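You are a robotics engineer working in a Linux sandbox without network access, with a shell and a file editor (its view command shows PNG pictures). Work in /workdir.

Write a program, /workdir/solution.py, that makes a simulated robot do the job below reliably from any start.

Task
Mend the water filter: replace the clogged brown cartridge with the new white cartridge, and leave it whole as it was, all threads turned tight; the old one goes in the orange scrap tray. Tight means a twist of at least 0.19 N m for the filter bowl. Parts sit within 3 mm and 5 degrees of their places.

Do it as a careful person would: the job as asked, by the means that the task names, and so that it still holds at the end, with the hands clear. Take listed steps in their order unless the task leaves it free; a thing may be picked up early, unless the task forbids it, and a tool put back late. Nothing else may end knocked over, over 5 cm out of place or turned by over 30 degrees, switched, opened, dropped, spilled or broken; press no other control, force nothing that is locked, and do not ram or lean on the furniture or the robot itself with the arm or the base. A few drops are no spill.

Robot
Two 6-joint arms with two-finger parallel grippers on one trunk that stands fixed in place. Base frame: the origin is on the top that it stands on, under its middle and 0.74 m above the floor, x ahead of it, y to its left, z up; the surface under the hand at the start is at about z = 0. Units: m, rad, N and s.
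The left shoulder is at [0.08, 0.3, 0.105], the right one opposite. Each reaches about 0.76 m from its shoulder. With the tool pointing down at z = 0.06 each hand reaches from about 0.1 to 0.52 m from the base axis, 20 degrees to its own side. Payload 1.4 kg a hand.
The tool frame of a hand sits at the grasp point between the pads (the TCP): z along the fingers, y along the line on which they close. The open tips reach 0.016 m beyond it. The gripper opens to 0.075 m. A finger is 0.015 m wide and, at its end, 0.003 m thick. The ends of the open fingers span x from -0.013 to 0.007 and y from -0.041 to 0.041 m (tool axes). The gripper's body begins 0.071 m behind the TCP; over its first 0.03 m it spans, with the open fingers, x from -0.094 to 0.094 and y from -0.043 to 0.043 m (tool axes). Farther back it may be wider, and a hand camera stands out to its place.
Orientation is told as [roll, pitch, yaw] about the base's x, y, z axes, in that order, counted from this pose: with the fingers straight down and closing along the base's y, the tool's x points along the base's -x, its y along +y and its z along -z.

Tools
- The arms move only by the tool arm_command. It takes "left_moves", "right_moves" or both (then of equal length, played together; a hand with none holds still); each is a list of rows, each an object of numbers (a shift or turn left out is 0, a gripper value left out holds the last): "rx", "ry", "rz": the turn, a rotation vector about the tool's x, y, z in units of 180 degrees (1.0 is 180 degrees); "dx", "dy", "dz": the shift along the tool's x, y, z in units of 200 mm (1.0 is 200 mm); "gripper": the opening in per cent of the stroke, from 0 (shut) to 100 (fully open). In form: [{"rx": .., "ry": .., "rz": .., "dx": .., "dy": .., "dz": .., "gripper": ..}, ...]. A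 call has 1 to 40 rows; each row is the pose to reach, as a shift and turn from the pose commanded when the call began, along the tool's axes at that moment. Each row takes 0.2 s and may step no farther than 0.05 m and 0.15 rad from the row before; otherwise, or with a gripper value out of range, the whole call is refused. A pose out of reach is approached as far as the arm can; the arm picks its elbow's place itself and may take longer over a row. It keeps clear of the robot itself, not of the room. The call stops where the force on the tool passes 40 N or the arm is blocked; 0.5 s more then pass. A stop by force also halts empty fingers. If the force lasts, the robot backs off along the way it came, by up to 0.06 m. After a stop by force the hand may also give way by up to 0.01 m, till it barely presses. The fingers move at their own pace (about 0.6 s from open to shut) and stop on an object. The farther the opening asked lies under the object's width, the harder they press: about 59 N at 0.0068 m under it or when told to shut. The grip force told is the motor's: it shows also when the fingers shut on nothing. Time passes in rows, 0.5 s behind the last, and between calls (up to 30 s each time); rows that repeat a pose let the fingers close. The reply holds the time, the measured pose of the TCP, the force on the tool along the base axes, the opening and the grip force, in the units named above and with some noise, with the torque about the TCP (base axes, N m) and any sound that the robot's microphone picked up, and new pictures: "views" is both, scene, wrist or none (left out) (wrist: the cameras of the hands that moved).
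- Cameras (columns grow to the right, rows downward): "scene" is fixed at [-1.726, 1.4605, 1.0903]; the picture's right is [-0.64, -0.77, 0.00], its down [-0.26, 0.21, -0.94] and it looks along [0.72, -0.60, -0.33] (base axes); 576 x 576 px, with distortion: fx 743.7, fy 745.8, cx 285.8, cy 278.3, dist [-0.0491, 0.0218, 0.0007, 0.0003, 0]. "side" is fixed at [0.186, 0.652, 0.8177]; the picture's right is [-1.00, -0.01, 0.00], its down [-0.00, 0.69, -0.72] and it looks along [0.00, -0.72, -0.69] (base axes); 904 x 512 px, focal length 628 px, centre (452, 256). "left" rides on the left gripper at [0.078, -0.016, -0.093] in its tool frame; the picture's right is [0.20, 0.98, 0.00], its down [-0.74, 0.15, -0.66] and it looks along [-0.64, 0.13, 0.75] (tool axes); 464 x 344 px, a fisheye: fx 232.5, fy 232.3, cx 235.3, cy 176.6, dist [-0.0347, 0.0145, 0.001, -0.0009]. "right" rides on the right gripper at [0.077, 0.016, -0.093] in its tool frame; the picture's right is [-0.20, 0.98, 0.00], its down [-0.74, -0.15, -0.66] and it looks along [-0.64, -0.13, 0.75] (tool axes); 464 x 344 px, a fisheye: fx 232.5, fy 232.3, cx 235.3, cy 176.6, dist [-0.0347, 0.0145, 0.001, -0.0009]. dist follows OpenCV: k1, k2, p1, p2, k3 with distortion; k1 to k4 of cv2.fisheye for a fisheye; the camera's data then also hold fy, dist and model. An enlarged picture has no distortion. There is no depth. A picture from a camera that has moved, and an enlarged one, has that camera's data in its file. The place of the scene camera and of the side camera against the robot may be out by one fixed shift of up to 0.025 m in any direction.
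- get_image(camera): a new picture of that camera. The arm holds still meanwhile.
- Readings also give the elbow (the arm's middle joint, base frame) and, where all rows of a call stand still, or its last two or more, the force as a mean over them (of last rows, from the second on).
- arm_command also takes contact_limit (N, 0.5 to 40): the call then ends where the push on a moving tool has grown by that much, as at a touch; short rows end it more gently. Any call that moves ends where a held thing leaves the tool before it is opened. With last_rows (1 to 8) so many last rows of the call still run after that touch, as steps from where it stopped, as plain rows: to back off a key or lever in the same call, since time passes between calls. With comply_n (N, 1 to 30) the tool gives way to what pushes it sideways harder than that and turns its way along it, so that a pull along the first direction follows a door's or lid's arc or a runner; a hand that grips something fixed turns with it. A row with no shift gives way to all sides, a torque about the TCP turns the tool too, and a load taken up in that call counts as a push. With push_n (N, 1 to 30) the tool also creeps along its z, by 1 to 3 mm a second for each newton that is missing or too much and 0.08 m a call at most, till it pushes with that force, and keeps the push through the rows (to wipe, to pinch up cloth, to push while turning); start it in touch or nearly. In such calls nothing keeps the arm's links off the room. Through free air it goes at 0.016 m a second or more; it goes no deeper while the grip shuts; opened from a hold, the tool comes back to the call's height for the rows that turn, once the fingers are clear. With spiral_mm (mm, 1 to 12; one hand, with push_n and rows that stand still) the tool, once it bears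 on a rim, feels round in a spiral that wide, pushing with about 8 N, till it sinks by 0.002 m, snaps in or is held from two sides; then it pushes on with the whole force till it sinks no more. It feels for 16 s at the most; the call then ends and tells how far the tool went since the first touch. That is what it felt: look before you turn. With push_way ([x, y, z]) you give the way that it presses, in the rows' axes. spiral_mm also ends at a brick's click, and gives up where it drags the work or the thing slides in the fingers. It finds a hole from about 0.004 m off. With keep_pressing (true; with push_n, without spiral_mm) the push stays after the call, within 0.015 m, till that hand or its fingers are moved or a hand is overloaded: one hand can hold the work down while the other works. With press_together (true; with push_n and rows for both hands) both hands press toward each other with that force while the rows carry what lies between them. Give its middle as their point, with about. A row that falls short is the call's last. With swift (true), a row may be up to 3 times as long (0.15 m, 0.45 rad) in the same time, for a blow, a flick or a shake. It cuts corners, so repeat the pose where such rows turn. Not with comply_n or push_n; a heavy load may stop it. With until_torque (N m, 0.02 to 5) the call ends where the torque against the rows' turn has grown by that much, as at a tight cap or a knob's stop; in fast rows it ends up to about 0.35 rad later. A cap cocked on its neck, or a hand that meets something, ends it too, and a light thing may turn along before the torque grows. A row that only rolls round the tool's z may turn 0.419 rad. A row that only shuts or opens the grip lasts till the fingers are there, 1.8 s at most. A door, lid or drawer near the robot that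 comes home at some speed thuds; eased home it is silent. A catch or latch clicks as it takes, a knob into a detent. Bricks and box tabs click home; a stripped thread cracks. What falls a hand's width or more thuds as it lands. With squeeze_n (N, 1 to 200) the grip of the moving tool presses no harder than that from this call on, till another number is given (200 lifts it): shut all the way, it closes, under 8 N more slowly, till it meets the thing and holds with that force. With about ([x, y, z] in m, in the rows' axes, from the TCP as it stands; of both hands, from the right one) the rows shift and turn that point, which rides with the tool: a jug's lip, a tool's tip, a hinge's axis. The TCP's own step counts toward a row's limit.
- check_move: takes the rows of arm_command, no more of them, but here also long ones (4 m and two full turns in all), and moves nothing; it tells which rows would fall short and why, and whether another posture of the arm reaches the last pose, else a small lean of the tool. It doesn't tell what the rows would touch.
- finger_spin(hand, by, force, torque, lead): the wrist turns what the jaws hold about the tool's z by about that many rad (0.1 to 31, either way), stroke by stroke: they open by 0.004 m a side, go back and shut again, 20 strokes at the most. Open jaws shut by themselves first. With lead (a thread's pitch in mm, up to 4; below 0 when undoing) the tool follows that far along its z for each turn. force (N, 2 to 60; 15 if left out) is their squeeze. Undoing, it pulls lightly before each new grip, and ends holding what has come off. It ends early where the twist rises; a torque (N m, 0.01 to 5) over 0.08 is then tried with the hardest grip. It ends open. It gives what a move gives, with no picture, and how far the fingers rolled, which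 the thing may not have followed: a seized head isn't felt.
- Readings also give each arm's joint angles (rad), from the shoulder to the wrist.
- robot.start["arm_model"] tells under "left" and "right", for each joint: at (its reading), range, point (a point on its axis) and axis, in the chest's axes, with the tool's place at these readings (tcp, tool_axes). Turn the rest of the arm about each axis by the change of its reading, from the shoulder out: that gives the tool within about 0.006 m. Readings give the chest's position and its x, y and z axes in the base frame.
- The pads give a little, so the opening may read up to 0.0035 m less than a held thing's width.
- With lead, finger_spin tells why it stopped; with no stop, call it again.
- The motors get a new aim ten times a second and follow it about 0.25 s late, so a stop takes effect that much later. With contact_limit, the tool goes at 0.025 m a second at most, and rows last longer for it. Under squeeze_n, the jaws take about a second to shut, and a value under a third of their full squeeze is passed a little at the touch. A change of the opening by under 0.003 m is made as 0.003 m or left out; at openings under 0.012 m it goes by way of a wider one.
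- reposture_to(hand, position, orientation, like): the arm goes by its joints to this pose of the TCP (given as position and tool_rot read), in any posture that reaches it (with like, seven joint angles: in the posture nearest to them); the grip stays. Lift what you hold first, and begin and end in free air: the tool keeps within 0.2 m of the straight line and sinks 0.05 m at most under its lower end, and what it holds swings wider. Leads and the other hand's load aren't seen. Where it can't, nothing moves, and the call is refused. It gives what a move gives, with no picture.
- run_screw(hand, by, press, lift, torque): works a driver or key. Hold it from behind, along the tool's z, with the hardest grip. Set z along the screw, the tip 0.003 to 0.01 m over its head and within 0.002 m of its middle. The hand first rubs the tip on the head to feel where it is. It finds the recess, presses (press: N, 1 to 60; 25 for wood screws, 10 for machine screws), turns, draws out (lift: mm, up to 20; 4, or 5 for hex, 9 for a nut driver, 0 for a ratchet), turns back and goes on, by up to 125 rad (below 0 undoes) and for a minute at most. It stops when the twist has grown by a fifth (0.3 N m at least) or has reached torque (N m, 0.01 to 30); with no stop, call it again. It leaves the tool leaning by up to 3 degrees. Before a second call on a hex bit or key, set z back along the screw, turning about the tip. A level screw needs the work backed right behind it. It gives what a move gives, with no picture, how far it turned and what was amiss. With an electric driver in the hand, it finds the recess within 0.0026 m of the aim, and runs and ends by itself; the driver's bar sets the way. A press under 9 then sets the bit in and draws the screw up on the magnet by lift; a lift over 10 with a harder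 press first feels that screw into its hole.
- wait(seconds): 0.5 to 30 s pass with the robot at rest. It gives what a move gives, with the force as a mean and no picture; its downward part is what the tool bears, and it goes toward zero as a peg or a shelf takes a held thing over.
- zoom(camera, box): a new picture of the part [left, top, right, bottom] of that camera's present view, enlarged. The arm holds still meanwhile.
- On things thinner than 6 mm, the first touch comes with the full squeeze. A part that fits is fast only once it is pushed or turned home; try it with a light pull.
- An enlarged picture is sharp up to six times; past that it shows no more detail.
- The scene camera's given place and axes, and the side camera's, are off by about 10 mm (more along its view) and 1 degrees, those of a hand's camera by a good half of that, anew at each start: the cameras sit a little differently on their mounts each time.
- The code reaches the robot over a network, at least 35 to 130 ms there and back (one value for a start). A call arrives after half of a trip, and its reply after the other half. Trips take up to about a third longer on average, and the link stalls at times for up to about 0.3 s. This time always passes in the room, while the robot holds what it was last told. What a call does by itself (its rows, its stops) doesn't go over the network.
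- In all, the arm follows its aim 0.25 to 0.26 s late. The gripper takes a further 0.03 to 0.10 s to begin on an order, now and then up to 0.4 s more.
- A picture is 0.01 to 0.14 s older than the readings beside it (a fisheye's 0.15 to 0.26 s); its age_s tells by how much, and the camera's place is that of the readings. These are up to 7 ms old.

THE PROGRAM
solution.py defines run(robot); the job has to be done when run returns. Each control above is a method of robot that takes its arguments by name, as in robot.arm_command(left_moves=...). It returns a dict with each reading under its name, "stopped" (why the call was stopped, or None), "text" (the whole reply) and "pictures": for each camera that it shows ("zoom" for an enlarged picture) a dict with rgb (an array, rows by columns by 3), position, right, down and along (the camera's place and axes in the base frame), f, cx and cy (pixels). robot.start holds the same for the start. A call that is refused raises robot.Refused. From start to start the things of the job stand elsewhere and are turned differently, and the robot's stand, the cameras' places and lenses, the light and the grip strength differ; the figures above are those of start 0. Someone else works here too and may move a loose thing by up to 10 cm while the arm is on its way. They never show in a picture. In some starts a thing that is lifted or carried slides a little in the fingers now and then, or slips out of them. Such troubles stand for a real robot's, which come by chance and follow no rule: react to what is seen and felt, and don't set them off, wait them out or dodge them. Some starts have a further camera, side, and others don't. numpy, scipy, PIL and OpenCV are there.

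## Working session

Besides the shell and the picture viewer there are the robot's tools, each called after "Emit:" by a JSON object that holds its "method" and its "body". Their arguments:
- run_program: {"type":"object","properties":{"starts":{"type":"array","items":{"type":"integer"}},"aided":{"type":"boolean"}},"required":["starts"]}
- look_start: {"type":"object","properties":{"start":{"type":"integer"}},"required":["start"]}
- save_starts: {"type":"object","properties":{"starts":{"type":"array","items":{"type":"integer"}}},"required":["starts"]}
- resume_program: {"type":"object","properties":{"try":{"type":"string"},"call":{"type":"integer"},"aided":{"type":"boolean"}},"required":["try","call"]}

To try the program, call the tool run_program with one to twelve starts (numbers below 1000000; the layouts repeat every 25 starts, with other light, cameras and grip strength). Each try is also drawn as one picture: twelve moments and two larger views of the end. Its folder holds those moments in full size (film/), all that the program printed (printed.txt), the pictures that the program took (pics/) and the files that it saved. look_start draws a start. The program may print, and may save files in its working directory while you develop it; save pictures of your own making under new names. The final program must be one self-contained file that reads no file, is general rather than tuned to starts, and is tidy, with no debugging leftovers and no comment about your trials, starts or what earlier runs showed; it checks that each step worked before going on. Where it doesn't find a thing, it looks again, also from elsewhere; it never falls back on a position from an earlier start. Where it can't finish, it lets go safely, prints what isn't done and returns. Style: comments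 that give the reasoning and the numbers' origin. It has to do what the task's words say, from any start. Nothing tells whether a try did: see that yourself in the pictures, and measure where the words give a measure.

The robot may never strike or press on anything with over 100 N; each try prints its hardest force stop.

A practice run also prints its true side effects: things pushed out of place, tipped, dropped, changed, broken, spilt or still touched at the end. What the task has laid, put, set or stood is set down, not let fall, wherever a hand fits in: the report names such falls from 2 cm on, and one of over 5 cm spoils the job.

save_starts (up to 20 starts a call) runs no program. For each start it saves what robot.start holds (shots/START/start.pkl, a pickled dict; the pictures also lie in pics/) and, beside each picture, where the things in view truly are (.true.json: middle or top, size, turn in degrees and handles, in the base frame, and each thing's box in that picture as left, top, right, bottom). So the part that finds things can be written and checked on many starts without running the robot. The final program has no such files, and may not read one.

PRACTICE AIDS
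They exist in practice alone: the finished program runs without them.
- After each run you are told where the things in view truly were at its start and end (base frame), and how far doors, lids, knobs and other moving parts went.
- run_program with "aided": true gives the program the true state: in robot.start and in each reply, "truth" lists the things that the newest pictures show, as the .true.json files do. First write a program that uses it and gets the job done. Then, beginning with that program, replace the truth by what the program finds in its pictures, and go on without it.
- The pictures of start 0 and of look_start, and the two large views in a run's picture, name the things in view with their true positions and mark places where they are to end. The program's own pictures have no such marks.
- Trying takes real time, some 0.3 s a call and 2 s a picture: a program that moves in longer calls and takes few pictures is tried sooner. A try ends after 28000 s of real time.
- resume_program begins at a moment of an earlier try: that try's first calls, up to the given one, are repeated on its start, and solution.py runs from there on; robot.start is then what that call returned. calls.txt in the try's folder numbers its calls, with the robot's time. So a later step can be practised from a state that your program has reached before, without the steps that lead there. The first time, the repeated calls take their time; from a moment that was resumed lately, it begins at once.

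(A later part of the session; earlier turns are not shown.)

```bash
cd /workdir && cat src/p5.py src/p6.py src/p7.py
```

```text
# ------------------------------------------------------------------ search

CELL = 0.007
GRID = np.stack(np.meshgrid(np.arange(-0.35, 0.85, CELL), np.arange(-0.9, 0.9, CELL), [0.0], indexing="ij"), -1)[:, :, 0]


def ramp(x, no, yes):
    return np.clip(2 * (x - no) / (yes - no) - 1, -1, 1)


def tints(view):
    """Brightness, blueness and redness. Shade and grain move bare wood along the first two only."""
    red, green, blue = np.log(cv2.GaussianBlur(view.rgb, (0, 0), 1).astype(np.float32) + 10).transpose(2, 0, 1)
    return green, blue - red, red + blue / 2 - 1.5 * green


def learn_table(arm, views):
    """Each camera has its own cast, so colours count from that of the table between the arms' feet."""
    patch = GRID[(abs(GRID[..., 0] - 0.13) < 0.1) & (abs(GRID[..., 1]) < 0.25)]
    samples = []
    for view in views:
        column, row = np.rint(view.project(patch[view.shows(patch)])).astype(int).T
        samples.append(np.stack(tints(view), -1)[row, column])
    arm.table_tint = np.median(np.vstack(samples), 0)


def colours(view):
    """How well each pixel fits each colour, from -1 to 1. The limits lie midway between measured values."""
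    light, blueness, redness = tints(view)
    blueness, redness = blueness - view.arm.table_tint[1], redness - view.arm.table_tint[2]
    neutral = np.minimum(ramp(blueness, 0.15, 0.35), ramp(blueness, 0.85, 0.65))
    pale = np.minimum(neutral, ramp(light, 4.5, 5.0))
    ink = cv2.blur(cv2.morphologyEx(light, cv2.MORPH_BLACKHAT, np.ones((13, 13))).clip(0, 0.5), (17, 17))
    return {"wood": np.minimum.reduce([ramp(blueness, 0.35, 0.15), ramp(redness, 0.14, 0.06), ramp(light, 3.8, 4.3)]),
            "grey": neutral, "white": pale, "blue": ramp(blueness, 0.5, 0.9), "green": ramp(redness, -0.15, -0.35),
            "orange": ramp(redness, 0.04, 0.14),
            "print": np.minimum(ramp(ink, 0.02, 0.07), cv2.blur(cv2.dilate(pale, np.ones((9, 9))), (9, 9)))}


def scan(view, pattern, turns):
    """How well a pattern of (colour, points, weight) fits the view at each turn and each cell of the table."""
    fits, layers = colours(view), {}
    score = np.zeros((len(turns),) + GRID.shape[:2], np.float32)
    for colour, points, weight in pattern:
        for z in np.unique(points[:, 2]):
            if z not in layers:
                layers[z] = view.project(GRID + z * UP).astype(np.float32), view.shows(GRID.reshape(-1, 3) + z * UP)
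            layer = cv2.remap(fits[colour], layers[z][0], None, cv2.INTER_LINEAR) * layers[z][1].reshape(GRID.shape[:2])
            for k, turn in enumerate(turns):
                for shift in np.rint(points[points[:, 2] == z] @ yawed(turn).T / CELL).astype(int):
                    score[k] += np.roll(layer, -shift[:2], (0, 1)) * (weight / len(points))
    return score


def bare_table(views):
    """Places with bare wood for 0.06 all round, where the nearer views count for more."""
    wood = [scan(view, [("wood", np.zeros((1, 3)), 1)], np.zeros(1))[0] for view in views]
    weights = [view.shows(GRID.reshape(-1, 3)).reshape(GRID.shape[:2]) / norm(GRID - view.eye, axis=-1)**4 for view in views]
    bare = cv2.blur(np.sum(np.multiply(wood, weights), 0) / (np.sum(weights, 0) + 1e-6), (3, 3)) > 0.3
    wide = CELL * cv2.distanceTransform(bare.astype(np.uint8), cv2.DIST_L2, 5) > 0.06
    return GRID[::4, ::4][wide[::4, ::4]]


def peaks(score, turns, count):
    score = score.copy()
    for _ in range(count):
        k, i, j = np.unravel_index(score.argmax(), score.shape)
        yield float(score[k, i, j]), (GRID[i, j], yawed(turns[k]))
        score[:, max(i - 4, 0):i + 5, max(j - 4, 0):j + 5] = -1


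def levelled(view, pose):
    """Where a thing stands, given that it is upright: its seeming lean is the camera's own."""
    level = rot(swing(pose[1][:, 2], UP))
    return (view.eye + level @ (pose[0] - view.eye)) * [1, 1, 0], level @ pose[1]


def search(view, thing, within=None):
    """Sights of a thing anywhere on the table, or within that far of its last place, each with a weight."""
    score = scan(view, thing.pattern(), thing.turns)
    if within:
        score[:, norm(GRID - thing.pose[0], axis=-1) > within] = -1
    found, shape = [], thing.shape()
    for colour_fit, pose in peaks(score, thing.turns, 2):
        if colour_fit < 0.35:
            break
        # The colours fix the thing's place in the picture. A camera that leans or sits
        # otherwise than it is read moves it along the line of sight.
        ray = pose[0] + thing.pivot - view.eye
        slide = ray / min(ray[2], -0.2 * norm(ray))
        spread = np.hstack([0.04 * np.vstack([np.outer(slide, np.cross(LEVEL, ray)[:, 2]), LEVEL]),
                            0.007 * np.r_[slide, 0, 0, 0][:, None],
                            likely([2.2 * thing.step, 2.2 * thing.step, 0.002], [0.005, 0.005, 0.06])])
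        sight = view.fit(shape, pose, spread, thing.pivot, thing.step)
        if sight.match > thing.least_match:
            found.append((colour_fit * sight.match**2 * sight.length / norm(ray), sight))
    return sorted(found, key=lambda pair: -pair[0])[:1]


def place_in(views, thing, within=None):
    """The place on which most of the views agree, or None. Single views are up to 0.04 out."""
    found = [(weight, levelled(view, sight.pose)) for view in views for weight, sight in search(view, thing, within)]
    if not found:
        return None
    weights, places = np.array([w for w, _ in found]), np.array([pose[0] for _, pose in found])
    yaws = np.array([bearing(pose[1][:, 0]) for _, pose in found])
    near = cdist(places, places) < 0.07
    weights = weights * near[np.argmax(near @ weights)]
    fold = 1 if thing.turns[-1] > np.pi else 2  # most things look the same after half a turn
    return weights @ places / weights.sum(), yawed(np.angle(weights @ np.exp(1j * fold * yaws)) / fold)


# ---------------------------------------------------------------- planning

# A hold: how high over the underside of what is lifted the fingers pinch it, and how far they tilt.
Hold = namedtuple("Hold", "height tilt")
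PINCH = np.array([0.0015, 0, 0.01])  # the point between the pads that goes on a part's axis, 0.007 from the tips
AMPLE, ENOUGH = 0.035, 0.01  # clearances
# The soft wrist bears a hard pull or push only if that goes through its pitch axis,
# which lies 0.24 behind the tips and 0.044 aside.
STRAIGHT = 10 * DEG
FROM_BELOW = Hold(0.021, STRAIGHT)  # the hold on the brown cartridge, counted from its spigot's tip
UPSIDE_DOWN = (BROWN.height + SPIGOT) * UP, np.diag([1.0, -1.0, -1.0])
HANDS = "the two hands"  # where the brown cartridge and its mesh go to be parted


def grasp(hold, yaw):
    """The tool's pose from the middle of the underside of what it holds."""
    R = leaning(yaw, hold.tilt)
    return hold.height * UP - R @ PINCH, R


def holds(parts):
    """Ways to take these parts, the best first. A tilt lets the camera see under them."""
    if parts[0] is BOWL:  # as low as it goes with the cap and the knob 0.011 from the palm
        return [Hold(height, tilt * DEG) for height, tilt in ((0.075, 30), (0.07, 37), (0.065, 45), (0.058, 52), (0.047, 60))]
    if parts[-1] is LOWER_MESH:  # with the tips off the cartridge, which has to come off or go on
        height, tilts = Pile(parts).level(LOWER_MESH) + 0.008, (10, 25, 36)
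    elif len(parts) > 1:  # the pads bear on the wider mesh over the lowest cartridge
        height, tilts = Pile(parts).level(RESIN if RESIN in parts else parts[0]) + 0.016, (30, 15, 42, 0)
    else:
        height, tilts = 0.012, (25, 10, 0, 36)
    return [Hold(height, tilt * DEG) for tilt in tilts]


def stand_off(parts, hold):
    """How far the hand draws back until its tips are 0.025 over the parts or beside them."""
    return min(0.06 / max(np.sin(hold.tilt), 0.01), (Pile(parts).top - hold.height + 0.039) / np.cos(hold.tilt))


def lift_of(parts, pile):
    """How far parts rise to come clear of a pile: the bowl has to pass the strainer's spigot at 0.155."""
    return 0.14 if parts[0] is BOWL and BASE in getattr(pile, "parts", ()) else 0.045


def openings(arm, target, bottom, hold, back, lift):
    """The yaws round a place, 9 degrees apart, and how clear the hand is at each as it comes, lifts and goes."""
    turns = np.arange(-126, 127, 9) * DEG
    p, R = grasp(hold, arm.azimuth(bottom) + turns)
    places = bottom + np.stack([p, backed((p, R), back / 2)[0], backed((p, R), back)[0], p + lift / 2 * UP, p + lift * UP])
    clear = arm.clearance(places, np.broadcast_to(R, places.shape + (3,)), target, FULL_OPENING).min(0)
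    return arm.azimuth(bottom) + turns, np.minimum(clear, AMPLE) - 0.002 * abs(turns)


def access(arm, target, bottom, parts, hold):
    """The clearance and the yaw with which an arm can best take or leave parts whose underside is at bottom."""
    yaws, clear = openings(arm, target, bottom, hold, stand_off(parts, hold), lift_of(parts, target))
    return clear.max(), yaws[clear.argmax()]


def seat_on(target, parts):
    """Where the underside of parts comes to lie on a pile or in the tray."""
    height = target.floor if isinstance(target, Tray) else Pile(target.parts + parts).level(parts[0])
    return target.pose[0] + height * UP


def ratchet(arms, pile):
    """The arm, hold and yaws for the widest clear strokes on the knob, in whole flats of 45 degrees."""
    choices = []
    for arm, tilt in itertools.product(arms, (36, 42, 30, 48)):
        hold = Hold(BOWL_CAP + 0.0105, tilt * DEG)
        yaws, clear = openings(arm, pile, pile.pose[0] + (BOWL_SEAT + 0.003) * UP, hold, 0.045, 0.015)
        for flats in (1, 2, 3):
            for first in range(len(yaws) - 5 * flats):
                least = clear[first:first + 5 * flats + 1].min()
                choices.append((least + 0.012 * flats * (least > 2 * ENOUGH), arm, hold, yaws[first], flats * 45 * DEG))
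    score, *choice = max(choices, key=lambda c: c[0])
    if score < ENOUGH:
        raise Trouble("neither hand can turn the knob")
    return choice


def meeting(arm):
    """The place and the yaw at which an arm best holds its load level for the other to pull at it."""
    grid = np.array(list(itertools.product(np.arange(0.12, 0.3, 0.04), (0, -0.05, 0.05), (0.25, 0.3, 0.35), (0, -20, 20))))
    yaws = bearing(arm.other.foot - arm.foot) + grid[:, 3] * DEG
    clear = AMPLE * 2
    for hand, yaw in ((arm, yaws), (arm.other, yaws + np.pi)):
        for back in (0.02, 0.07, 0.12):
            pose = grid[:, :3] - back * heading(yaw), leaning(yaw, 90 * DEG + STRAIGHT)
            clear = np.minimum(clear, hand.clearance(*pose, HANDS, FULL_OPENING))
    k = np.argmax(clear - 0.02 * norm(grid[:, :3] - [0.18, 0, 0.28], axis=1) - 1e-4 * abs(grid[:, 3]))
    return grid[k, :3], yaws[k]


# ----------------------------------------------------------------- the job

class Moved(Trouble):
    """A thing isn't where the plan had it, so the plan is made anew."""


SQUEEZE = 30  # N, for carrying and for the knob, round which the fingers then slip before 1.1 N m
# Over the thread's last 30 degrees the twist rises to about 0.33 N m, then the bowl meets its seat.
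# 0.19 N m is asked, and the arm's friction adds up to 0.15 to the reading.
TIGHT = 0.42

# Where each hand looks from: (turn of the arm toward the middle, roll of the hand, reach).
FIRST_LOOKS = [(0, 100), (55, 100), (55, -100), (0, -100), (-55, -100), (-55, 100)]
FURTHER_LOOKS = [(-28, 70, 0.32), (28, 70, 0.32), (80, 40), (80, -100), (28, -70, 0.32), (-28, -70, 0.32), (-85, 0)]


class Job:
    """Keeps track of where every part is, and picks each step from that. So a failed step can be taken up again."""

    def __init__(self, robot):
        self.robot, self.room = robot, fixtures()
        self.arms = [Arm(robot, side, self.room) for side in ("left", "right")]
        self.arms[0].other, self.arms[1].other = self.arms[::-1]
        self.filter, self.tray, self.leaflet = Pile(CLOGGED), Tray(), Leaflet()
        self.piles = [self.filter, Pile([WHITE])]  # all that stands; a held pile is with its arm
        self.filter.loose, self.screwed = 0.0, True
        self.places = None  # where the table is bare

    # ------------------------------------------------------------ seeing

    def place(self, thing, pose):
        thing.pose = pose
        self.room[thing] = thing.body()

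    def pile_of(self, part):
        return next((pile for pile in self.piles if part in pile.parts), None)

    def look(self, arm, at=None):
        picture = self.robot.get_image(camera=arm.side)["pictures"][arm.side]
        if arm.camera is arm.given_camera:
            measure_mount(arm, picture)
        view = View(arm, picture)
        arm.pose = view.tool
        view.screens = [(pile.shape(), pile.pose) for pile in self.piles if at and pile is not at and pile.pose]
        return view

    def survey(self):
        """Lifts both hands over everything, measures the cameras' mounts and finds the things."""
        for arm in self.arms:
            measure_mount(arm, self.robot.start["pictures"][arm.side])
        if play({arm: rise(arm) for arm in self.arms}):
            raise Trouble("a hand was stopped as it rose")
        feet = np.array([arm.foot[:2] for arm in self.arms])
        self.room["unseen"] = lambda X: np.maximum(X[..., 2] - 0.27, 0.2 - norm(X[..., None, :2] - feet, axis=-1).min(-1))
        views, missing = [], [self.leaflet, self.tray, *self.piles]
        for looks in (FIRST_LOOKS, FURTHER_LOOKS):
            for arm in self.arms:
                views += self.tour(arm, looks)
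                learn_table(arm, [view for view in views if view.arm is arm])
            for thing in missing:
                thing.pose = place_in(views, thing)
            missing = [thing for thing in missing if not thing.pose]
            if not missing:
                break
        if missing or any(arm.camera is arm.given_camera for arm in self.arms):
            raise Trouble(f"the {missing[0].name} wasn't found" if missing else "a camera doesn't show its fingers")
        del self.room["unseen"]
        self.places = bare_table(views)
        for thing in (self.leaflet, self.tray, *self.piles):
            self.place(thing, thing.pose)

    def tour(self, arm, looks):
        for look in looks:
            try:
                arm.travel(arm.look_pose(*look))
            except Blocked:
                continue
            yield self.look(arm)
        self.rest(arm)

    def seek(self, thing):
        """Looks for a thing from high up, with whichever hands are free to roll."""
        for looks, arm in itertools.product((FIRST_LOOKS, FURTHER_LOOKS), self.arms):
            if not arm.held:
                self.rest(arm.other)
                pose = place_in(list(self.tour(arm, looks)), thing, 0.25)
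                if pose:
                    return self.place(thing, pose)
        raise Trouble(f"the {thing.name} is nowhere to be seen")

    def find(self, arm, thing):
        """The first close look at a thing: its pose as this arm's readings have it here."""
        view = self.look(arm, thing)
        if arm.held:
            self.measure_load(view)
        sight = view.fit(thing.shape(), thing.pose, likely([0.012, 0.012, 0.007], [0.05, 0.05, 0.03]), thing.pivot)
        if sight.match < thing.least_match:
            found = search(view, thing, 0.16)
            if not found:
                self.seek(thing)
                raise Moved(f"the {thing.name} wasn't in sight")
            sight = found[0][1]
        planned = thing.pose[0]
        self.place(thing, levelled(view, sight.pose))
        if norm(thing.pose[0] - planned) > 0.025:
            raise Moved(f"the {thing.name} stands {norm(thing.pose[0] - planned):.3f} m from where it was seen")
        return sight.pose

    def follow(self, view, thing, seen):
        """A thing's pose after a short move, in which the readings drift by a few mm."""
        for scale in (1, 3):
            sight = view.fit(thing.shape(), seen, scale * likely(0.003, 0.012), thing.pivot)
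            if sight.match > thing.least_match - 0.07:
                return sight.pose
        raise Moved(f"the {thing.name} was lost from sight")

    def measure_load(self, view):
        """Updates how the load sits in the hand, as it may slide. The pads keep it in the middle and square."""
        held, pinch = view.arm.held, inverse(view.arm.held.pose)[0] + PINCH @ view.arm.held.pose[1]
        sights = [view.fit(held.shape(), compose(view.tool, held.pose),
                           likely([slide, 0.0007, slide], [0.015, swivel, 0.015], view.tool[1]), pinch)
                  for slide, swivel in ((0.0015, 0.02), (0.006, 0.12))]
        sight = sights[sights[1].match > sights[0].match + 0.06]
        if sight.match < 0.35:
            raise Trouble(f"the {held.name} can't be made out in the hand")
        held.pose = compose(inverse(view.tool), sight.pose)
        view.screens.append((held.screen(), sight.pose))

    # ---------------------------------------------------------- deciding

    def next_parts(self):
        """What to take next, or None when all is in place."""
        old, new, mesh = self.pile_of(BROWN), self.pile_of(WHITE), self.pile_of(LOWER_MESH)
        first = next((part for part in (BOWL, RESIN) if old and part in old.parts), None)
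        if not first and mesh is not new and not any(self.can_press(arm, new.pose[0], new) > ENOUGH for arm in self.pressers()):
            first = WHITE  # to where the mesh can be pressed on
        first = first or (BROWN if old else LOWER_MESH if mesh is not new else self.wanted())
        return first and self.pile_of(first).parts[self.pile_of(first).parts.index(first):]

    def wanted(self):
        return next((part for part in MENDED if part not in self.filter.parts), None)

    def pressers(self):
        """The arms that may hold the mesh: while the brown cartridge hangs on it, the other has to reach the tray."""
        if BROWN not in (self.pile_of(LOWER_MESH) or self.filter).parts:
            return self.arms
        return [arm for arm in self.arms if self.prospect(arm, [BROWN, LOWER_MESH], Hold(0, STRAIGHT)) > ENOUGH]

    def can_press(self, arm, place, target):
        return access(arm, target, place + WHITE.height * UP, [LOWER_MESH], holds([LOWER_MESH])[0])[0]

    def destination(self, parts):
        """Where parts belong just now; None means anywhere on the table."""
        if BROWN in parts:
            return self.tray if len(parts) == 1 else HANDS if len(parts) == 2 else None
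        if parts == [LOWER_MESH]:
            return self.pile_of(WHITE)
        return self.filter if parts[0] is self.wanted() and parts != [WHITE] and BROWN not in self.filter.parts else None

    def prospect(self, arm, parts, hold):
        """The clearance with which an arm with this hold can bring parts to where they belong."""
        target = self.destination(parts)
        if hold.tilt != STRAIGHT and (target is HANDS or parts == [LOWER_MESH]):
            return -1.0
        if target is HANDS:
            return self.prospect(arm.other, [BROWN], FROM_BELOW)
        return access(arm, target, seat_on(target, parts), parts, hold)[0] if target else AMPLE

    def free_place(self, arm, parts, hold):
        """A place on the table for parts, out of the way, from which they can go on. Returns it with a yaw."""
        places = self.places[norm(self.places - arm.foot, axis=1) < 0.6]
        space = np.min([body(places + 0.005 * UP) for key, body in self.room.items() if key != "table"], 0)
        # The hands come at each thing from their arms' side.
        lanes = np.min([rod(hand.foot, thing.pose[0], 0)(places) for hand in self.arms for thing in (self.tray, *self.piles)], 0)
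        merit = np.minimum(space, 0.12) + np.minimum(lanes, 0.15) - 0.1 * norm(places - [0.25, 0, 0], axis=1)
        onward = [(hand, way) for hand in self.arms for way in holds(parts) if self.prospect(hand, parts, way) > ENOUGH]
        choices = []
        for k in np.argsort(-merit):
            clear, yaw = access(arm, "place", places[k], parts, hold) if space[k] > 0.06 else (-1, 0)
            if clear > ENOUGH and parts == [WHITE]:
                clear = min(clear, max(self.can_press(hand, places[k], "place") for hand in self.pressers() or self.arms))
            elif clear > ENOUGH and onward and self.destination(parts):
                clear = min(clear, max(access(hand, "place", places[k], parts, way)[0] for hand, way in onward))
            choices.append((clear, places[k], yaw))
            if clear > AMPLE - 0.005:
                break
        clear, place, yaw = max(choices, key=lambda choice: choice[0])
        if clear < ENOUGH:
            raise Trouble(f"there is no free place for the {parts[0].name}")
        return place, yaw

    def step(self):
        """Does the next thing. Returns True once the filter is whole and tight."""
        loaded = sorted((arm for arm in self.arms if arm.held), key=lambda arm: BROWN not in arm.held.parts)
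        if loaded:
            return self.deliver(loaded[0])
        parts = self.next_parts()
        if not parts:
            self.tighten()
            return True
        return self.unscrew() if self.screwed else self.fetch(parts)

    def fetch(self, parts):
        """Takes parts with an arm that can also deliver them, or else with one that can bring them nearer."""
        pile, choices = self.pile_of(parts[0]), []
        for arm in self.arms:
            for rank, hold in enumerate(holds(parts)):
                clear, yaw = access(arm, pile, pile.pose[0] + pile.level(parts[0]) * UP, parts, hold)
                if clear > 0:
                    both = min(clear, self.prospect(arm, parts, hold))
                    choices.append(((both > ENOUGH, (both if both > ENOUGH else clear) - 0.002 * rank), arm, hold, yaw))
        if not choices:
            raise Trouble(f"neither hand gets at the {parts[0].name}")
        self.take(pile, parts, *max(choices, key=lambda choice: choice[0])[1:])

    def deliver(self, arm):
        parts, hold = arm.held.parts, arm.hold
        target = self.destination(parts)
        if not target or self.prospect(arm, parts, hold) < ENOUGH / 2:
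            return self.set_aside(arm)
        if target is HANDS:
            return self.pull_apart(arm)
        yaw = access(arm, target, seat_on(target, parts), parts, hold)[1]
        return self.scrap(arm, yaw) if target is self.tray else self.stack(arm, target, yaw)
```

```bash
cd /workdir && cat src/p8.py src/dev0.py; cat dev/ed.py; cat dev/all.sh; cat dev/m1.py
```

```text
    # ---------------------------------------------------------- handling

    def rest(self, arm):
        if len(arm.line(arm.rest, 0.005)) > 1:
            arm.travel(arm.rest)

    def steer(self, arm, thing, seen, goal, tolerance):
        """Moves the hand until a picture shows it at goal(seen). Returns the thing's pose as last seen."""
        def miss():
            point, (p, R) = arm.held.pose[0] if arm.held else PINCH, goal(seen)
            off = (p - arm.pose[0] + (R - arm.pose[1]) @ point) @ seen[1]
            return np.hypot(norm(off * [1, 1, 0.3 if arm.held or BOWL in thing.parts else 1]), 0.02 * norm(rotvec(R @ arm.pose[1].T)))

        for _ in range(5):
            if miss() < tolerance:
                break
            arm.glide(goal(seen))
            seen = self.sight(arm, thing, seen)
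        if miss() > tolerance + 0.0015:
            raise Trouble(f"the {arm.side} hand stays {miss():.4f} m off its place at the {thing.name}")
        return seen

    def sight(self, arm, thing, seen):
        view = self.look(arm, thing)
        if arm.held:
            self.measure_load(view)
        return self.follow(view, thing, seen)

    def close_in(self, arm, pile, seen, slot, back):
        """From that far back, brings the open fingers round a pile until it is at slot in tool axes."""
        R = arm.aim[1]
        for left in [back] + [stage for stage in (0.05, 0.02, 0) if stage < back - 0.02]:
            seen = self.steer(arm, pile, seen, lambda at: backed(mated(slot, at, R), left), 0.0015 + 0.05 * left)
            arm.way_out = backed(arm.aim, back - left)
        return seen

    def approach(self, arm, pile, level, hold, yaw, back):
        """Sets the open hand for a hold on the parts from that level up. Returns the pile's pose as seen."""
        self.rest(arm.other)
        arm.grip(FULL_OPENING)
        arm.travel(backed(shifted(grasp(hold, yaw), pile.pose[0] + level * UP), back))
        return self.close_in(arm, pile, self.find(arm, pile), raised(inverse(grasp(hold, 0)), -level), back)

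    def clasp(self, arm, width, squeeze):
        """The pads give by up to 0.0035, and the knob is 0.003 wider across its corners."""
        arm.grip(0, squeeze)
        if not -0.005 < arm.gap - width < 0.004:
            raise Trouble(f"the {arm.side} fingers shut to {arm.gap:.4f} m where {width:.4f} m was due")

    def withdraw(self, arm, opening=FULL_OPENING):
        """Takes the strain off the wrist, so that it doesn't spring, then opens and draws back."""
        arm.play([arm.pose])
        arm.grip(opening)
        arm.held = None
        arm.glide(arm.way_out)
        arm.way_out = None

    def take(self, pile, parts, arm, hold, yaw):
        level, back = pile.level(parts[0]), stand_off(parts, hold)
        seen = self.approach(arm, pile, level, hold, yaw, back)
        self.clasp(arm, 2 * Pile(parts).reach, SQUEEZE)
        seen = self.sight(arm, pile, seen)
        start, whole = arm.pose, compose(inverse(arm.pose), seen)
        arm.nudge(shifted(start, 0.03 * seen[1][:, 2]), 0.004)
        first = self.parting(self.look(arm, pile), pile, seen, whole) if arm.pose[0][2] > start[0][2] + 0.022 else None
        if not first:
            arm.play(arm.line(start, 0.004))
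            self.screwed = pile is self.filter and parts[0] is BOWL
            raise Trouble(f"the {parts[0].name} didn't come up")
        k, lifted = pile.parts.index(first), pile.level(first)
        arm.held, arm.way_out = Pile(pile.parts[k:], raised(whole, lifted)), None
        arm.hold, arm.stance = Hold(hold.height + level - lifted, hold.tilt), yawed(-yaw) @ seen[1]
        del pile.parts[k:]
        if pile.parts:
            self.place(pile, pile.pose)
        else:
            self.piles.remove(pile)
            del self.room[pile]
        rest_of_way = lift_of(arm.held.parts, pile) - 0.03
        if rest_of_way > 0.03:  # the bowl has 0.003 to spare round the stack
            for height in np.linspace(0.03, 0.03 + rest_of_way, 5)[:-1]:
                seen = self.centre(arm, pile, seen, lifted + height, start[1], 0.002)
            rest_of_way /= 4
        arm.glide(shifted(arm.pose, rest_of_way * seen[1][:, 2]))

    def parting(self, view, pile, seen, whole):
        """The lowest part that came up with the hand, if any: the parting whose two outlines fit the picture best."""
        def evidence(parts, pose, above=None):
            if not parts:
                return 0.0
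            others, view.screens = view.screens, view.screens + ([(above[0].screen(), above[1])] if above else [])
            sight = view.fit(Pile(parts).shape(), pose, likely(0.002, 0.015), Pile(parts).pivot)
            view.screens = others
            return (sight.match - 0.3) * sight.length

        scores = {None: evidence(pile.parts, seen)}
        for k, part in enumerate(pile.parts):
            if part is BOWL or part is not BASE and BOWL not in pile.parts:
                upper, pose = pile.parts[k:], compose(view.tool, raised(whole, pile.level(part)))
                scores[part] = evidence(upper, pose) + evidence(pile.parts[:k], seen, (Pile(upper), pose))
        return max(scores, key=scores.get)

    def centre(self, arm, pile, seen, height, R, tolerance):
        """Brings the load's underside onto a pile's axis at that height."""
        return self.steer(arm, pile, seen, lambda at: mated(arm.held.pose, raised(at, height), R), tolerance)

    def hover(self, arm, foot, place, yaw):
        """Carries the load until its foot (in tool axes) is at place."""
        self.rest(arm.other)
        arm.travel(mated(foot, (place, yawed(yaw) @ arm.stance), leaning(yaw, arm.hold.tilt)))

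    def lower(self, arm, depth):
        """Goes down until the reading no longer follows, which is when the load stands. Returns how far that was."""
        heights = [arm.pose[0][2]]
        while heights[0] - heights[-1] < depth:
            stopped = arm.play([shifted(arm.aim, -0.0025 * UP)])
            heights.append(arm.pose[0][2])
            if stopped:
                raise Trouble(f"the {arm.side} hand was stopped on its way down: {stopped}")
            if len(heights) > 3 and heights[-3] - heights[-1] < 0.002:
                break
        return heights[0] - heights[-1]

    def set_aside(self, arm):
        pile = arm.held
        place, yaw = self.free_place(arm, pile.parts, arm.hold)
        self.hover(arm, pile.pose, place + 0.045 * UP, yaw)
        self.measure_load(self.look(arm))
        above = mated(pile.pose, (place + 0.045 * UP, yawed(yaw) @ arm.stance), arm.aim[1])
        arm.glide(shifted(above, -0.01 * UP))
        # The table should be met 0.035 further down; the readings are up to 0.015 out.
        if not 0.017 < self.lower(arm, 0.055) < 0.055:
            self.places = self.places[norm(self.places - place, axis=1) > 0.07]
            arm.glide(above)
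            raise Trouble(f"the place meant for the {pile.name} isn't bare table")
        seen, arm.way_out = compose(arm.pose, pile.pose), backed(arm.pose, stand_off(pile.parts, arm.hold))
        self.piles.append(pile)
        self.place(pile, (seen[0] * [1, 1, 0], LEVEL))
        self.withdraw(arm)
        self.find(arm, pile)

    def scrap(self, arm, yaw):
        upright = arm.held.pose[1][2, 2] < 0
        def foot():
            return arm.held.pose if upright else compose(arm.held.pose, UPSIDE_DOWN)

        self.hover(arm, foot(), self.tray.pose[0] + 0.055 * UP, yaw)
        seen = self.find(arm, self.tray)
        for height in (0.055, self.tray.floor + 0.015):
            arm.glide(mated(foot(), raised(seen, height), arm.aim[1]))
        if not 0.005 < self.lower(arm, 0.03) < 0.03:
            arm.glide(shifted(arm.pose, 0.05 * UP))
            raise Trouble("the tray's floor isn't where it was seen")
        arm.way_out = backed(arm.pose, 0.06)
        self.withdraw(arm, 0.066)  # the tray is only 0.096 wide

    def stack(self, arm, target, yaw):
        """Puts the load on a pile: centres it over the spigot by sight, lowers it and sees that it is home."""
        parts = arm.held.parts
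        level, lift = Pile(target.parts + parts).level(parts[0]), lift_of(parts, target)
        self.hover(arm, arm.held.pose, target.pose[0] + (level + lift) * UP, yaw)
        R, seen = arm.aim[1], self.find(arm, target)
        arm.way_out = arm.aim
        for height in np.linspace(lift, 0.012, int(lift / 0.027) + 1):
            seen = self.centre(arm, target, seen, level + height, R, 0.003 if height == lift else 0.002 if parts[0] is BOWL and height > 0.02 else 0.001)
        for _ in range(4):
            arm.nudge(mated(arm.held.pose, raised(seen, level - 0.0015), R), 0.002)
            if parts == [LOWER_MESH]:  # whether it took shows when it is lifted next
                self.press(arm, -seen[1][:, 2])
                break
            seen = self.sight(arm, target, seen)
            offset = compose(inverse(raised(seen, level)), compose(arm.pose, arm.held.pose))[0]
            if offset[2] < SPIGOT / 2 and norm(offset[:2]) < 0.003:
                break
            arm.glide(shifted(arm.pose, (0.012 - offset[2]) * seen[1][:, 2]))
            seen = self.centre(arm, target, self.sight(arm, target, seen), level + 0.012, R, 0.0006)
        else:
            raise Trouble(f"the {parts[0].name} doesn't go home on the {target.name}")
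        target.parts += parts
        self.place(target, target.pose)
        arm.way_out = backed(arm.pose, stand_off(parts, arm.hold))
        self.withdraw(arm)
        self.find(arm, target)

    def press(self, arm, way):
        """A push fit takes up to 25 N. The reading may be 5 N out, and a step adds up to 5 N."""
        arm.grip(0, 200)
        for _ in range(25):
            if arm.play([shifted(arm.aim, 0.0015 * way)]) or -arm.force @ way > 30:
                arm.play([arm.pose])
                return
        raise Trouble("the mesh meets nothing to press on")

    def pull_apart(self, arm):
        """The other hand takes the brown cartridge from below, and the two pull it off the mesh."""
        other, (middle, yaw) = arm.other, meeting(arm)
        self.rest(other)
        arm.travel(mated(arm.held.pose, (middle + 0.015 * heading(yaw), -leaning(yaw, 90 * DEG)), leaning(yaw, 90 * DEG + STRAIGHT)))
        self.measure_load(self.look(arm))
        pair = Pile(arm.held.parts, compose(arm.pose, arm.held.pose))
        slot = compose(inverse(grasp(FROM_BELOW, 0)), UPSIDE_DOWN)
        other.grip(FULL_OPENING)
        other.travel(backed(mated(slot, pair.pose, leaning(yaw + np.pi, 90 * DEG + STRAIGHT)), 0.075))
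        other.way_out = other.aim
        view = self.look(other)
        # Two arms' errors add up here.
        sights = [view.fit(pair.shape(), shifted(pair.pose, by), likely(0.012, 0.06), pair.pivot)
                  for by in np.vstack([np.zeros(3), 0.015 * LEVEL, -0.015 * LEVEL])]
        sight = max(sights, key=lambda sight: sight.match)
        if sight.match < pair.least_match:
            raise Trouble("the brown cartridge can't be made out from the other hand")
        seen = self.close_in(other, pair, sight.pose, slot, 0.075)
        self.clasp(other, 2 * BROWN.radius, 200)
        arm.grip(0, 200)
        slot = compose(inverse(other.pose), self.sight(other, pair, seen))
        ways = {arm: arm.pose[1] @ arm.held.pose[1][:, 2], other: -other.pose[1] @ slot[1][:, 2]}
        starts = {hand: hand.pose for hand in ways}
        play({hand: [shifted(hand.aim, way * pull) for pull in np.linspace(0.002, 0.03, 15)] for hand, way in ways.items()})
        parted = sum((hand.pose[0] - starts[hand][0]) @ way for hand, way in ways.items())
        if parted < 0.04 or min(arm.gap, other.gap) < 0.045:
            raise Trouble("the brown cartridge didn't come off the mesh")
        other.held, other.hold, other.stance, other.way_out = Pile([BROWN], slot), FROM_BELOW, LEVEL, None
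        arm.held = Pile([LOWER_MESH], raised(arm.held.pose, BROWN.height))
        arm.hold = Hold(arm.hold.height - BROWN.height, STRAIGHT)
        for hand in ways:
            hand.grip(0, SQUEEZE)
        play({hand: hand.line(shifted(hand.aim, 0.03 * way)) for hand, way in ways.items()})
        for hand in ways:
            self.measure_load(self.look(hand))

    # --------------------------------------------------------- the thread

    def strokes(self, way):
        """Works the knob like a ratchet, counter-clockwise (way 1) or clockwise (-1).

        Each time that the knob is freshly gripped, yields the arm, the filter as seen and the angle to turn by.
        """
        arm, hold, yaw, angle = ratchet(self.arms, self.filter)
        seen = self.approach(arm, self.filter, self.filter.level(BOWL), hold, yaw + angle * (way < 0), 0.06)
        R = arm.aim[1]
        while True:
            self.clasp(arm, KNOB, SQUEEZE)
            start, loose = arm.aim, self.filter.loose
            yield arm, seen, way * angle
            arm.play([arm.pose])
            arm.grip(KNOB + 0.02)
            start = shifted(start, (self.filter.loose - loose) * seen[1][:, 2])
            arm.play(arc(start, seen, rotvec(arm.aim[1] @ start[1].T) @ seen[1][:, 2], 0.12)[::-1])
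            arm.way_out = backed(start, 0.06)
            slot = raised(inverse(grasp(hold, 0)), -self.filter.level(BOWL))
            seen = self.steer(arm, self.filter, self.sight(arm, self.filter, seen), lambda at: mated(slot, at, R), 0.003)

    def turn(self, arm, seen, angle, step, **options):
        """One stroke, along the thread. Returns whether it was stopped, and how far it went."""
        R = arm.pose[1]
        stopped = arm.play(arc(arm.aim, seen, angle, step, PITCH)[1:], **options)
        turned = rotvec(arm.pose[1] @ R.T) @ seen[1][:, 2]
        self.filter.loose = np.clip(self.filter.loose + PITCH * turned / (2 * np.pi), 0, THREAD)
        arm.way_out = backed(arm.pose, 0.06)
        return stopped, abs(turned)

    def lifts(self, arm, seen):
        """A light pull: a bowl in its thread rises by 0.001, a free one by nearly all of it."""
        aim, start = arm.aim, arm.pose[0]
        arm.play(arm.line(shifted(aim, 0.007 * seen[1][:, 2]), 0.004))
        rise = (arm.pose[0] - start) @ seen[1][:, 2]
        arm.play(arm.line(aim, 0.004))
        return rise > 0.004

    def unscrew(self):
        total, free = 0.0, 0
        for arm, seen, angle in self.strokes(1):
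            total += self.turn(arm, seen, angle, 0.12)[1]
            free = free + 1 if self.filter.loose > 0.85 * THREAD and self.lifts(arm, seen) else 0
            if free == 2:
                break
            if total > 12 * np.pi:
                raise Trouble("the bowl doesn't come off its thread")
        self.screwed = False
        self.withdraw(arm)

    def twist(self, arm, seen):
        """Winds up the wrist in small steps. Returns the greatest twist that the bowl stands still against."""
        greatest = 0.0
        for _ in range(10):
            arm.play(arc(arm.aim, seen, -2 * DEG, 1)[-1:] * 3)
            greatest = max(greatest, (arm.torque + np.cross(arm.pose[0] - seen[0], arm.force)) @ seen[1][:, 2])
            if greatest > TIGHT:
                break
        return greatest

    def tighten(self):
        self.screwed, total = True, 0.0
        for arm, seen, angle in self.strokes(-1):
            arm.play([shifted(arm.aim, -0.002 * seen[1][:, 2])])  # a light push starts the thread
            stopped, turned = self.turn(arm, seen, angle, 0.06, until_torque=0.3)
            total += turned
            if stopped and turned < 20 * DEG and self.twist(arm, seen) > TIGHT:
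                break
            if total > 12 * np.pi:
                raise Trouble("the bowl doesn't come tight")
        self.withdraw(arm)
        if self.filter.loose > 0.2 * THREAD:
            raise Trouble("the bowl binds before the end of its thread")

    # ----------------------------------------------------------- mishaps

    def recover(self):
        """After a failed step: takes the hands out of their work, and notes what they have lost."""
        for arm in sorted(self.arms, key=lambda arm: bool(arm.held)):
            if arm.held and arm.gap < 2 * arm.held.reach - 0.012:
                lost, arm.held = arm.held, None
                self.piles.append(lost)
                self.place(lost, (compose(arm.pose, lost.pose)[0] * [1, 1, 0], LEVEL))
            if arm.way_out and not arm.held:
                self.withdraw(arm)
            elif arm.way_out:
                arm.glide(arm.way_out)
                arm.way_out = None


def run(robot):
    job, failures = Job(robot), 0
    try:
        job.survey()
        for _ in range(60):
            try:
                if failures:
                    job.recover()
                if job.step():
                    break
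                failures = 0
            except Trouble as trouble:
                failures += 1
                if failures > MAX_FAILURES:
                    raise
                print(f"Trying again, since {trouble}.")
        for arm in job.arms:
            job.rest(arm)
    except Trouble as trouble:
        print(f"Not done: {trouble}.")


# DEV ONLY
import pickle, time, os, traceback, glob
np.set_printoptions(precision=1, suppress=True, linewidth=250)
PARTS={p.name:p for p in CLOGGED+[WHITE]}
class D: n=0; t=0; views=[]; out=None; truth=None; depth=0
def say(*a):
    D.out=D.out or open('dev.txt','w'); print('%4d %6.1f'%(D.n,D.t),' '*D.depth,*a,file=D.out,flush=True)
def mm(v): return '['+' '.join('%.1f'%(x*1000) for x in v)+']'
def dg(v): return '['+' '.join('%.1f'%(x/DEG) for x in v)+']'
def tstr(T,keys=None):
    return ' '.join('%s(%d %d %d t%d%s)'%(t['name'].replace('clogged ','').replace('filter ','').replace('orange scrap ','')[:4],*np.round(np.array(t['centre'])*1000),t['tilt'],' y%d'%t['yaw'] if 'bowl' in t['name'] else '') for t in sorted([t for t in T if 'centre' in t and 'leaflet' not in t['name']],key=lambda t:t['centre'][2]))
class Proxy:
    def __init__(s,r): s.r=r; s.start=r.start; s.Refused=r.Refused
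    def __getattr__(s,name):
        def f(**kw):
            D.n+=1; r=getattr(s.r,name)(**kw); D.t=r.get('t',D.t); D.last=r
            if 'truth' in r: D.truth=r['truth']
            if name=='check_move' and 'every row is in reach' not in r['text']: say('CHECK',r['text'][:300].replace('\n',' '))
            if name=='arm_command':
                extra=[l for l in r['text'].split('\n') if not any(l.startswith(k) for k in('t:','left_','right_','chest','left joints allow','right joints allow','stops so far'))]
                if extra or r['stopped']: say('NOTE',r['stopped'],extra)
            return r
        return f
_play=play
def play(moves, gripper=None, **options):
    r=_play(moves,gripper,**options)
    for a in moves: say('.',a.side[0],'n%d'%len(moves[a]),'' if gripper is None else 'g%d'%gripper,*options.values(),'p',mm(a.pose[0]),'aim-p',mm(a.aim[0]-a.pose[0]),dg(rotvec(a.aim[1]@a.pose[1].T)),'F',a.force,'T',mm(a.torque),'gap %.1f'%(a.gap*1000),*['Y%d/%d'%(t['yaw'],t['centre'][2]*1000) for t in D.truth or [] if 'bowl' in t['name'] and 'centre' in t])
    return r
_fit=View.fit
def fit(s,shape,pose,spread,*a,**k):
    r=_fit(s,shape,pose,spread,*a,**k)
    if hasattr(s,'rec'):
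        s.rec['fits'].append((vars(shape),pose,r.pose,r.match,r.length,[(vars(x),p) for x,p in s.screens],spread,a,k))
        if not D.quiet: say('fit %.2f L%.2f'%(r.match,r.length),'at',mm(r.pose[0]),'moved',mm(r.pose[0]-pose[0]),'lean',dg(r.pose[1][:2,2]),'<-',traceback.extract_stack()[-2].name)
    return r
View.fit=fit; D.quiet=False
_look=Job.look
def look(s,arm,at=None):
    v=_look(s,arm,at); pic=dict(D.last['pictures'][arm.side])
    v.rec=dict(n=D.n,side=arm.side,pic=pic,gap=arm.gap,camera=arm.camera,given=arm.given_camera,tint=arm.table_tint,fits=[],truth=D.last.get('truth')); D.views.append(v.rec)
    if D.last.get('truth') and not D.quiet: say('LOOK',arm.side[0],tstr(D.last['truth']))
    return v
Job.look=look
def desc(x):
    if isinstance(x,Arm): return x.side
    if isinstance(x,(Pile,Tray)): return x.name
    if isinstance(x,Hold): return 'h%.3f/t%d'%(x.height,round(x.tilt/DEG))
    if isinstance(x,list): return '+'.join(p.name[:3] for p in x)
    if isinstance(x,float): return '%.4f'%x
    if isinstance(x,Part): return x.name
    return ''
def traced(name):
    g=getattr(Job,name)
    def f(s,*a):
        say('>',name,*[desc(x) for x in a]); D.depth+=1; q=D.quiet; D.quiet=q or name in('survey','seek')
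        try: r=g(s,*a)
        except Trouble as e: say('! TROUBLE',e); raise
        finally: D.depth-=1; D.quiet=q
        if name in('parting','lower','lifts','twist'): say('<',name,desc(r) or r)
        return r
    setattr(Job,name,f)
for _n in 'survey seek take set_aside scrap stack pull_apart unscrew tighten recover parting lower lifts press twist withdraw close_in centre'.split(): traced(_n)
def pstate(p): return p and dict(vars(p),parts=[x.name for x in p.parts])
def pload(d):
    if not d: return None
    p=Pile([]); vars(p).update(d); p.parts=[PARTS[n] for n in d['parts']]; return p
SKIP=('robot','room','arms','filter','tray','leaflet','piles','other','held','hold')
_step=Job.step
def step(s):
    st=dict(n=D.n,start=s.robot.start,piles=[pstate(p) for p in s.piles],tray=s.tray.pose,leaflet=s.leaflet.pose,job={k:v for k,v in vars(s).items() if k not in SKIP},
            arms=[(pstate(a.held),a.hold and tuple(a.hold),{k:v for k,v in vars(a).items() if k not in SKIP}) for a in s.arms])
    pickle.dump(st,open('state_%d.pkl'%D.n,'wb')); say('STEP',[desc(p.parts) for p in s.piles],[a.held and desc(a.held.parts) for a in s.arms])
    if STOP_AT and STOP_AT(s): raise SystemExit
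    return _step(s)
Job.step=step; STOP_AT=None
_run=run
def run(robot):
    r=Proxy(robot); t0=time.time()
    if robot.start.get('t',0)>1:
        st=pickle.load(open(open('/workdir/resume.txt').read().strip(),'rb')); D.n=st['n']; r.start=st['start']
        def survey(s):
            s.piles=[pload(p) for p in st['piles']]; s.filter=s.piles[0]; s.tray.pose=st['tray']; s.leaflet.pose=st['leaflet']; vars(s).update(st['job'])
            for a,(h,hold,v) in zip(s.arms,st['arms']): vars(a).update(v); a.held=pload(h); a.hold=hold and Hold(*hold)
            for th in (s.tray,s.leaflet,*s.piles): s.place(th,th.pose)
        Job.survey=survey
    try: _run(r)
    except SystemExit: pass
    except Exception: say(traceback.format_exc()); print(traceback.format_exc()[-600:])
    finally: pickle.dump(D.views,open('views.pkl','wb')); say('END real %.0f cpu %.0f'%(time.time()-t0,time.process_time()))
def sub(f,a,b,n=1):
    s=open('/workdir/src/'+f).read(); assert s.count(a)>=1,(f,a); open('/workdir/src/'+f,'w').write(s.replace(a,b) if n==0 else s.replace(a,b,n))
def func(f,name,text,indent='    '):
    """replace def name up to the next thing at the same or lower indent"""
    import re
    s=open('/workdir/src/'+f).read(); m=re.search(r'^%sdef %s\(.*?(?=\n\n+(?:%s)?\S|\Z)'%(indent,name,indent),s,re.S|re.M); assert m,name
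    tail=s[m.end():]; open('/workdir/src/'+f,'w').write(s[:m.start()]+text.strip('\n')+(tail if tail else '\n'))
cd /workdir; ./b.sh p1.py p2.py p3.py p4.py p5.py p6.py p7.py p8.py; (python3 dev/m1.py $(seq 0 12) > /tmp/a.txt 2>&1 &  python3 dev/m1.py $(seq 13 24) > /tmp/b.txt 2>&1; wait); cat /tmp/a.txt /tmp/b.txt | sed 's/ take//g; s/aside//g' | cut -c1-320
# logic test: perfect robot, stubbed perception
exec(open('/workdir/dev/off.py').read()); exec(compile(open('/workdir/solution.py').read(),'solution.py','exec'))
import traceback
class V:
    def __init__(s,arm): s.arm=arm; s.tool=arm.pose; s.screens=[]; s.eye=arm.pose[0]
    def fit(s,shape,pose,*a): return Sight(pose,0.9,0.3)
class J(Job):
    def look(s,arm,at=None): return V(arm)
    def survey(s):
        T=truth(s.n); play({a:rise(a) for a in s.arms})
        for k,th in (('filter',s.filter),('white',s.piles[1]),('tray',s.tray),('leaflet',s.leaflet)): s.place(th,(T[k][0],yawed(T[k][1])))
        G=GRID[::4,::4].reshape(-1,3); ok=(G[:,0]>0)&(G[:,0]<.53)&(abs(G[:,1])<.48)
        if s.n in(1,2): ok=(G[:,0]>0)&(G[:,0]*.82+G[:,1]*.72<.344-.07)&(G[:,1]>-.5)
        for a in s.arms: ok&=block((a.foot,LEVEL),.035,.1,1)(G)>.06
        for k,b in s.room.items():
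            if k!='table': ok&=b(G+.003*UP)>.075
        s.places=G[ok]
        for a in s.arms: s.rest(a)
    def clasp(s,arm,width,squeeze): s.robot.W[arm.side]=width; Job.clasp(s,arm,width,squeeze)
    def parting(s,view,pile,seen,whole): return s.want
    def take(s,pile,parts,arm,hold,yaw):
        s.want=parts[0]; s.log.append('%s take %s t%d'%(arm.side[0],parts[0].name[:5],round(hold.tilt/DEG))); Job.take(s,pile,parts,arm,hold,yaw)
    def set_aside(s,arm): Job.set_aside(s,arm); s.log.append('aside(%.2f,%.2f)'%tuple(s.piles[-1].pose[0][:2]))
    def lower(s,arm,depth): d=depth-.02 if depth>.04 else .015; arm.play(arm.line(shifted(arm.aim,-d*UP))); return d
    def lifts(s,arm,seen): return s.filter.loose>=THREAD
    def tighten(s):
        for k,(arm,seen,angle) in enumerate(s.strokes(-1)):
            s.turn(arm,seen,angle,.06)
            if k==2: break
        s.log.append('%s tight %d'%(arm.side[0],angle/DEG)); s.withdraw(arm)
class M(Mock):
    W={}
    def arm_command(s,**kw):
        Mock.arm_command(s,**kw)
        for k in s.G: s.G[k]=max(s.G[k],s.W.get(k,0)) if s.G[k]<.01 else s.G[k]
        return s.reply()
for n in map(int,sys.argv[1:]):
    m=M(n); j=J(m); j.n=n; j.log=[]; t0=time.time()
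    try:
        j.survey()
        for _ in range(25):
            if j.step(): break
        for a in j.arms: j.rest(a)
        print(n,'OK' if j.filter.parts==MENDED else 'BAD',round(m.t),m.calls,round(time.time()-t0),'; '.join(j.log),flush=True)
    except Trouble as e: print(n,'TROUBLE',e,'; '.join(j.log),[f.name for f in traceback.extract_tb(e.__traceback__)][2:],flush=True)
```

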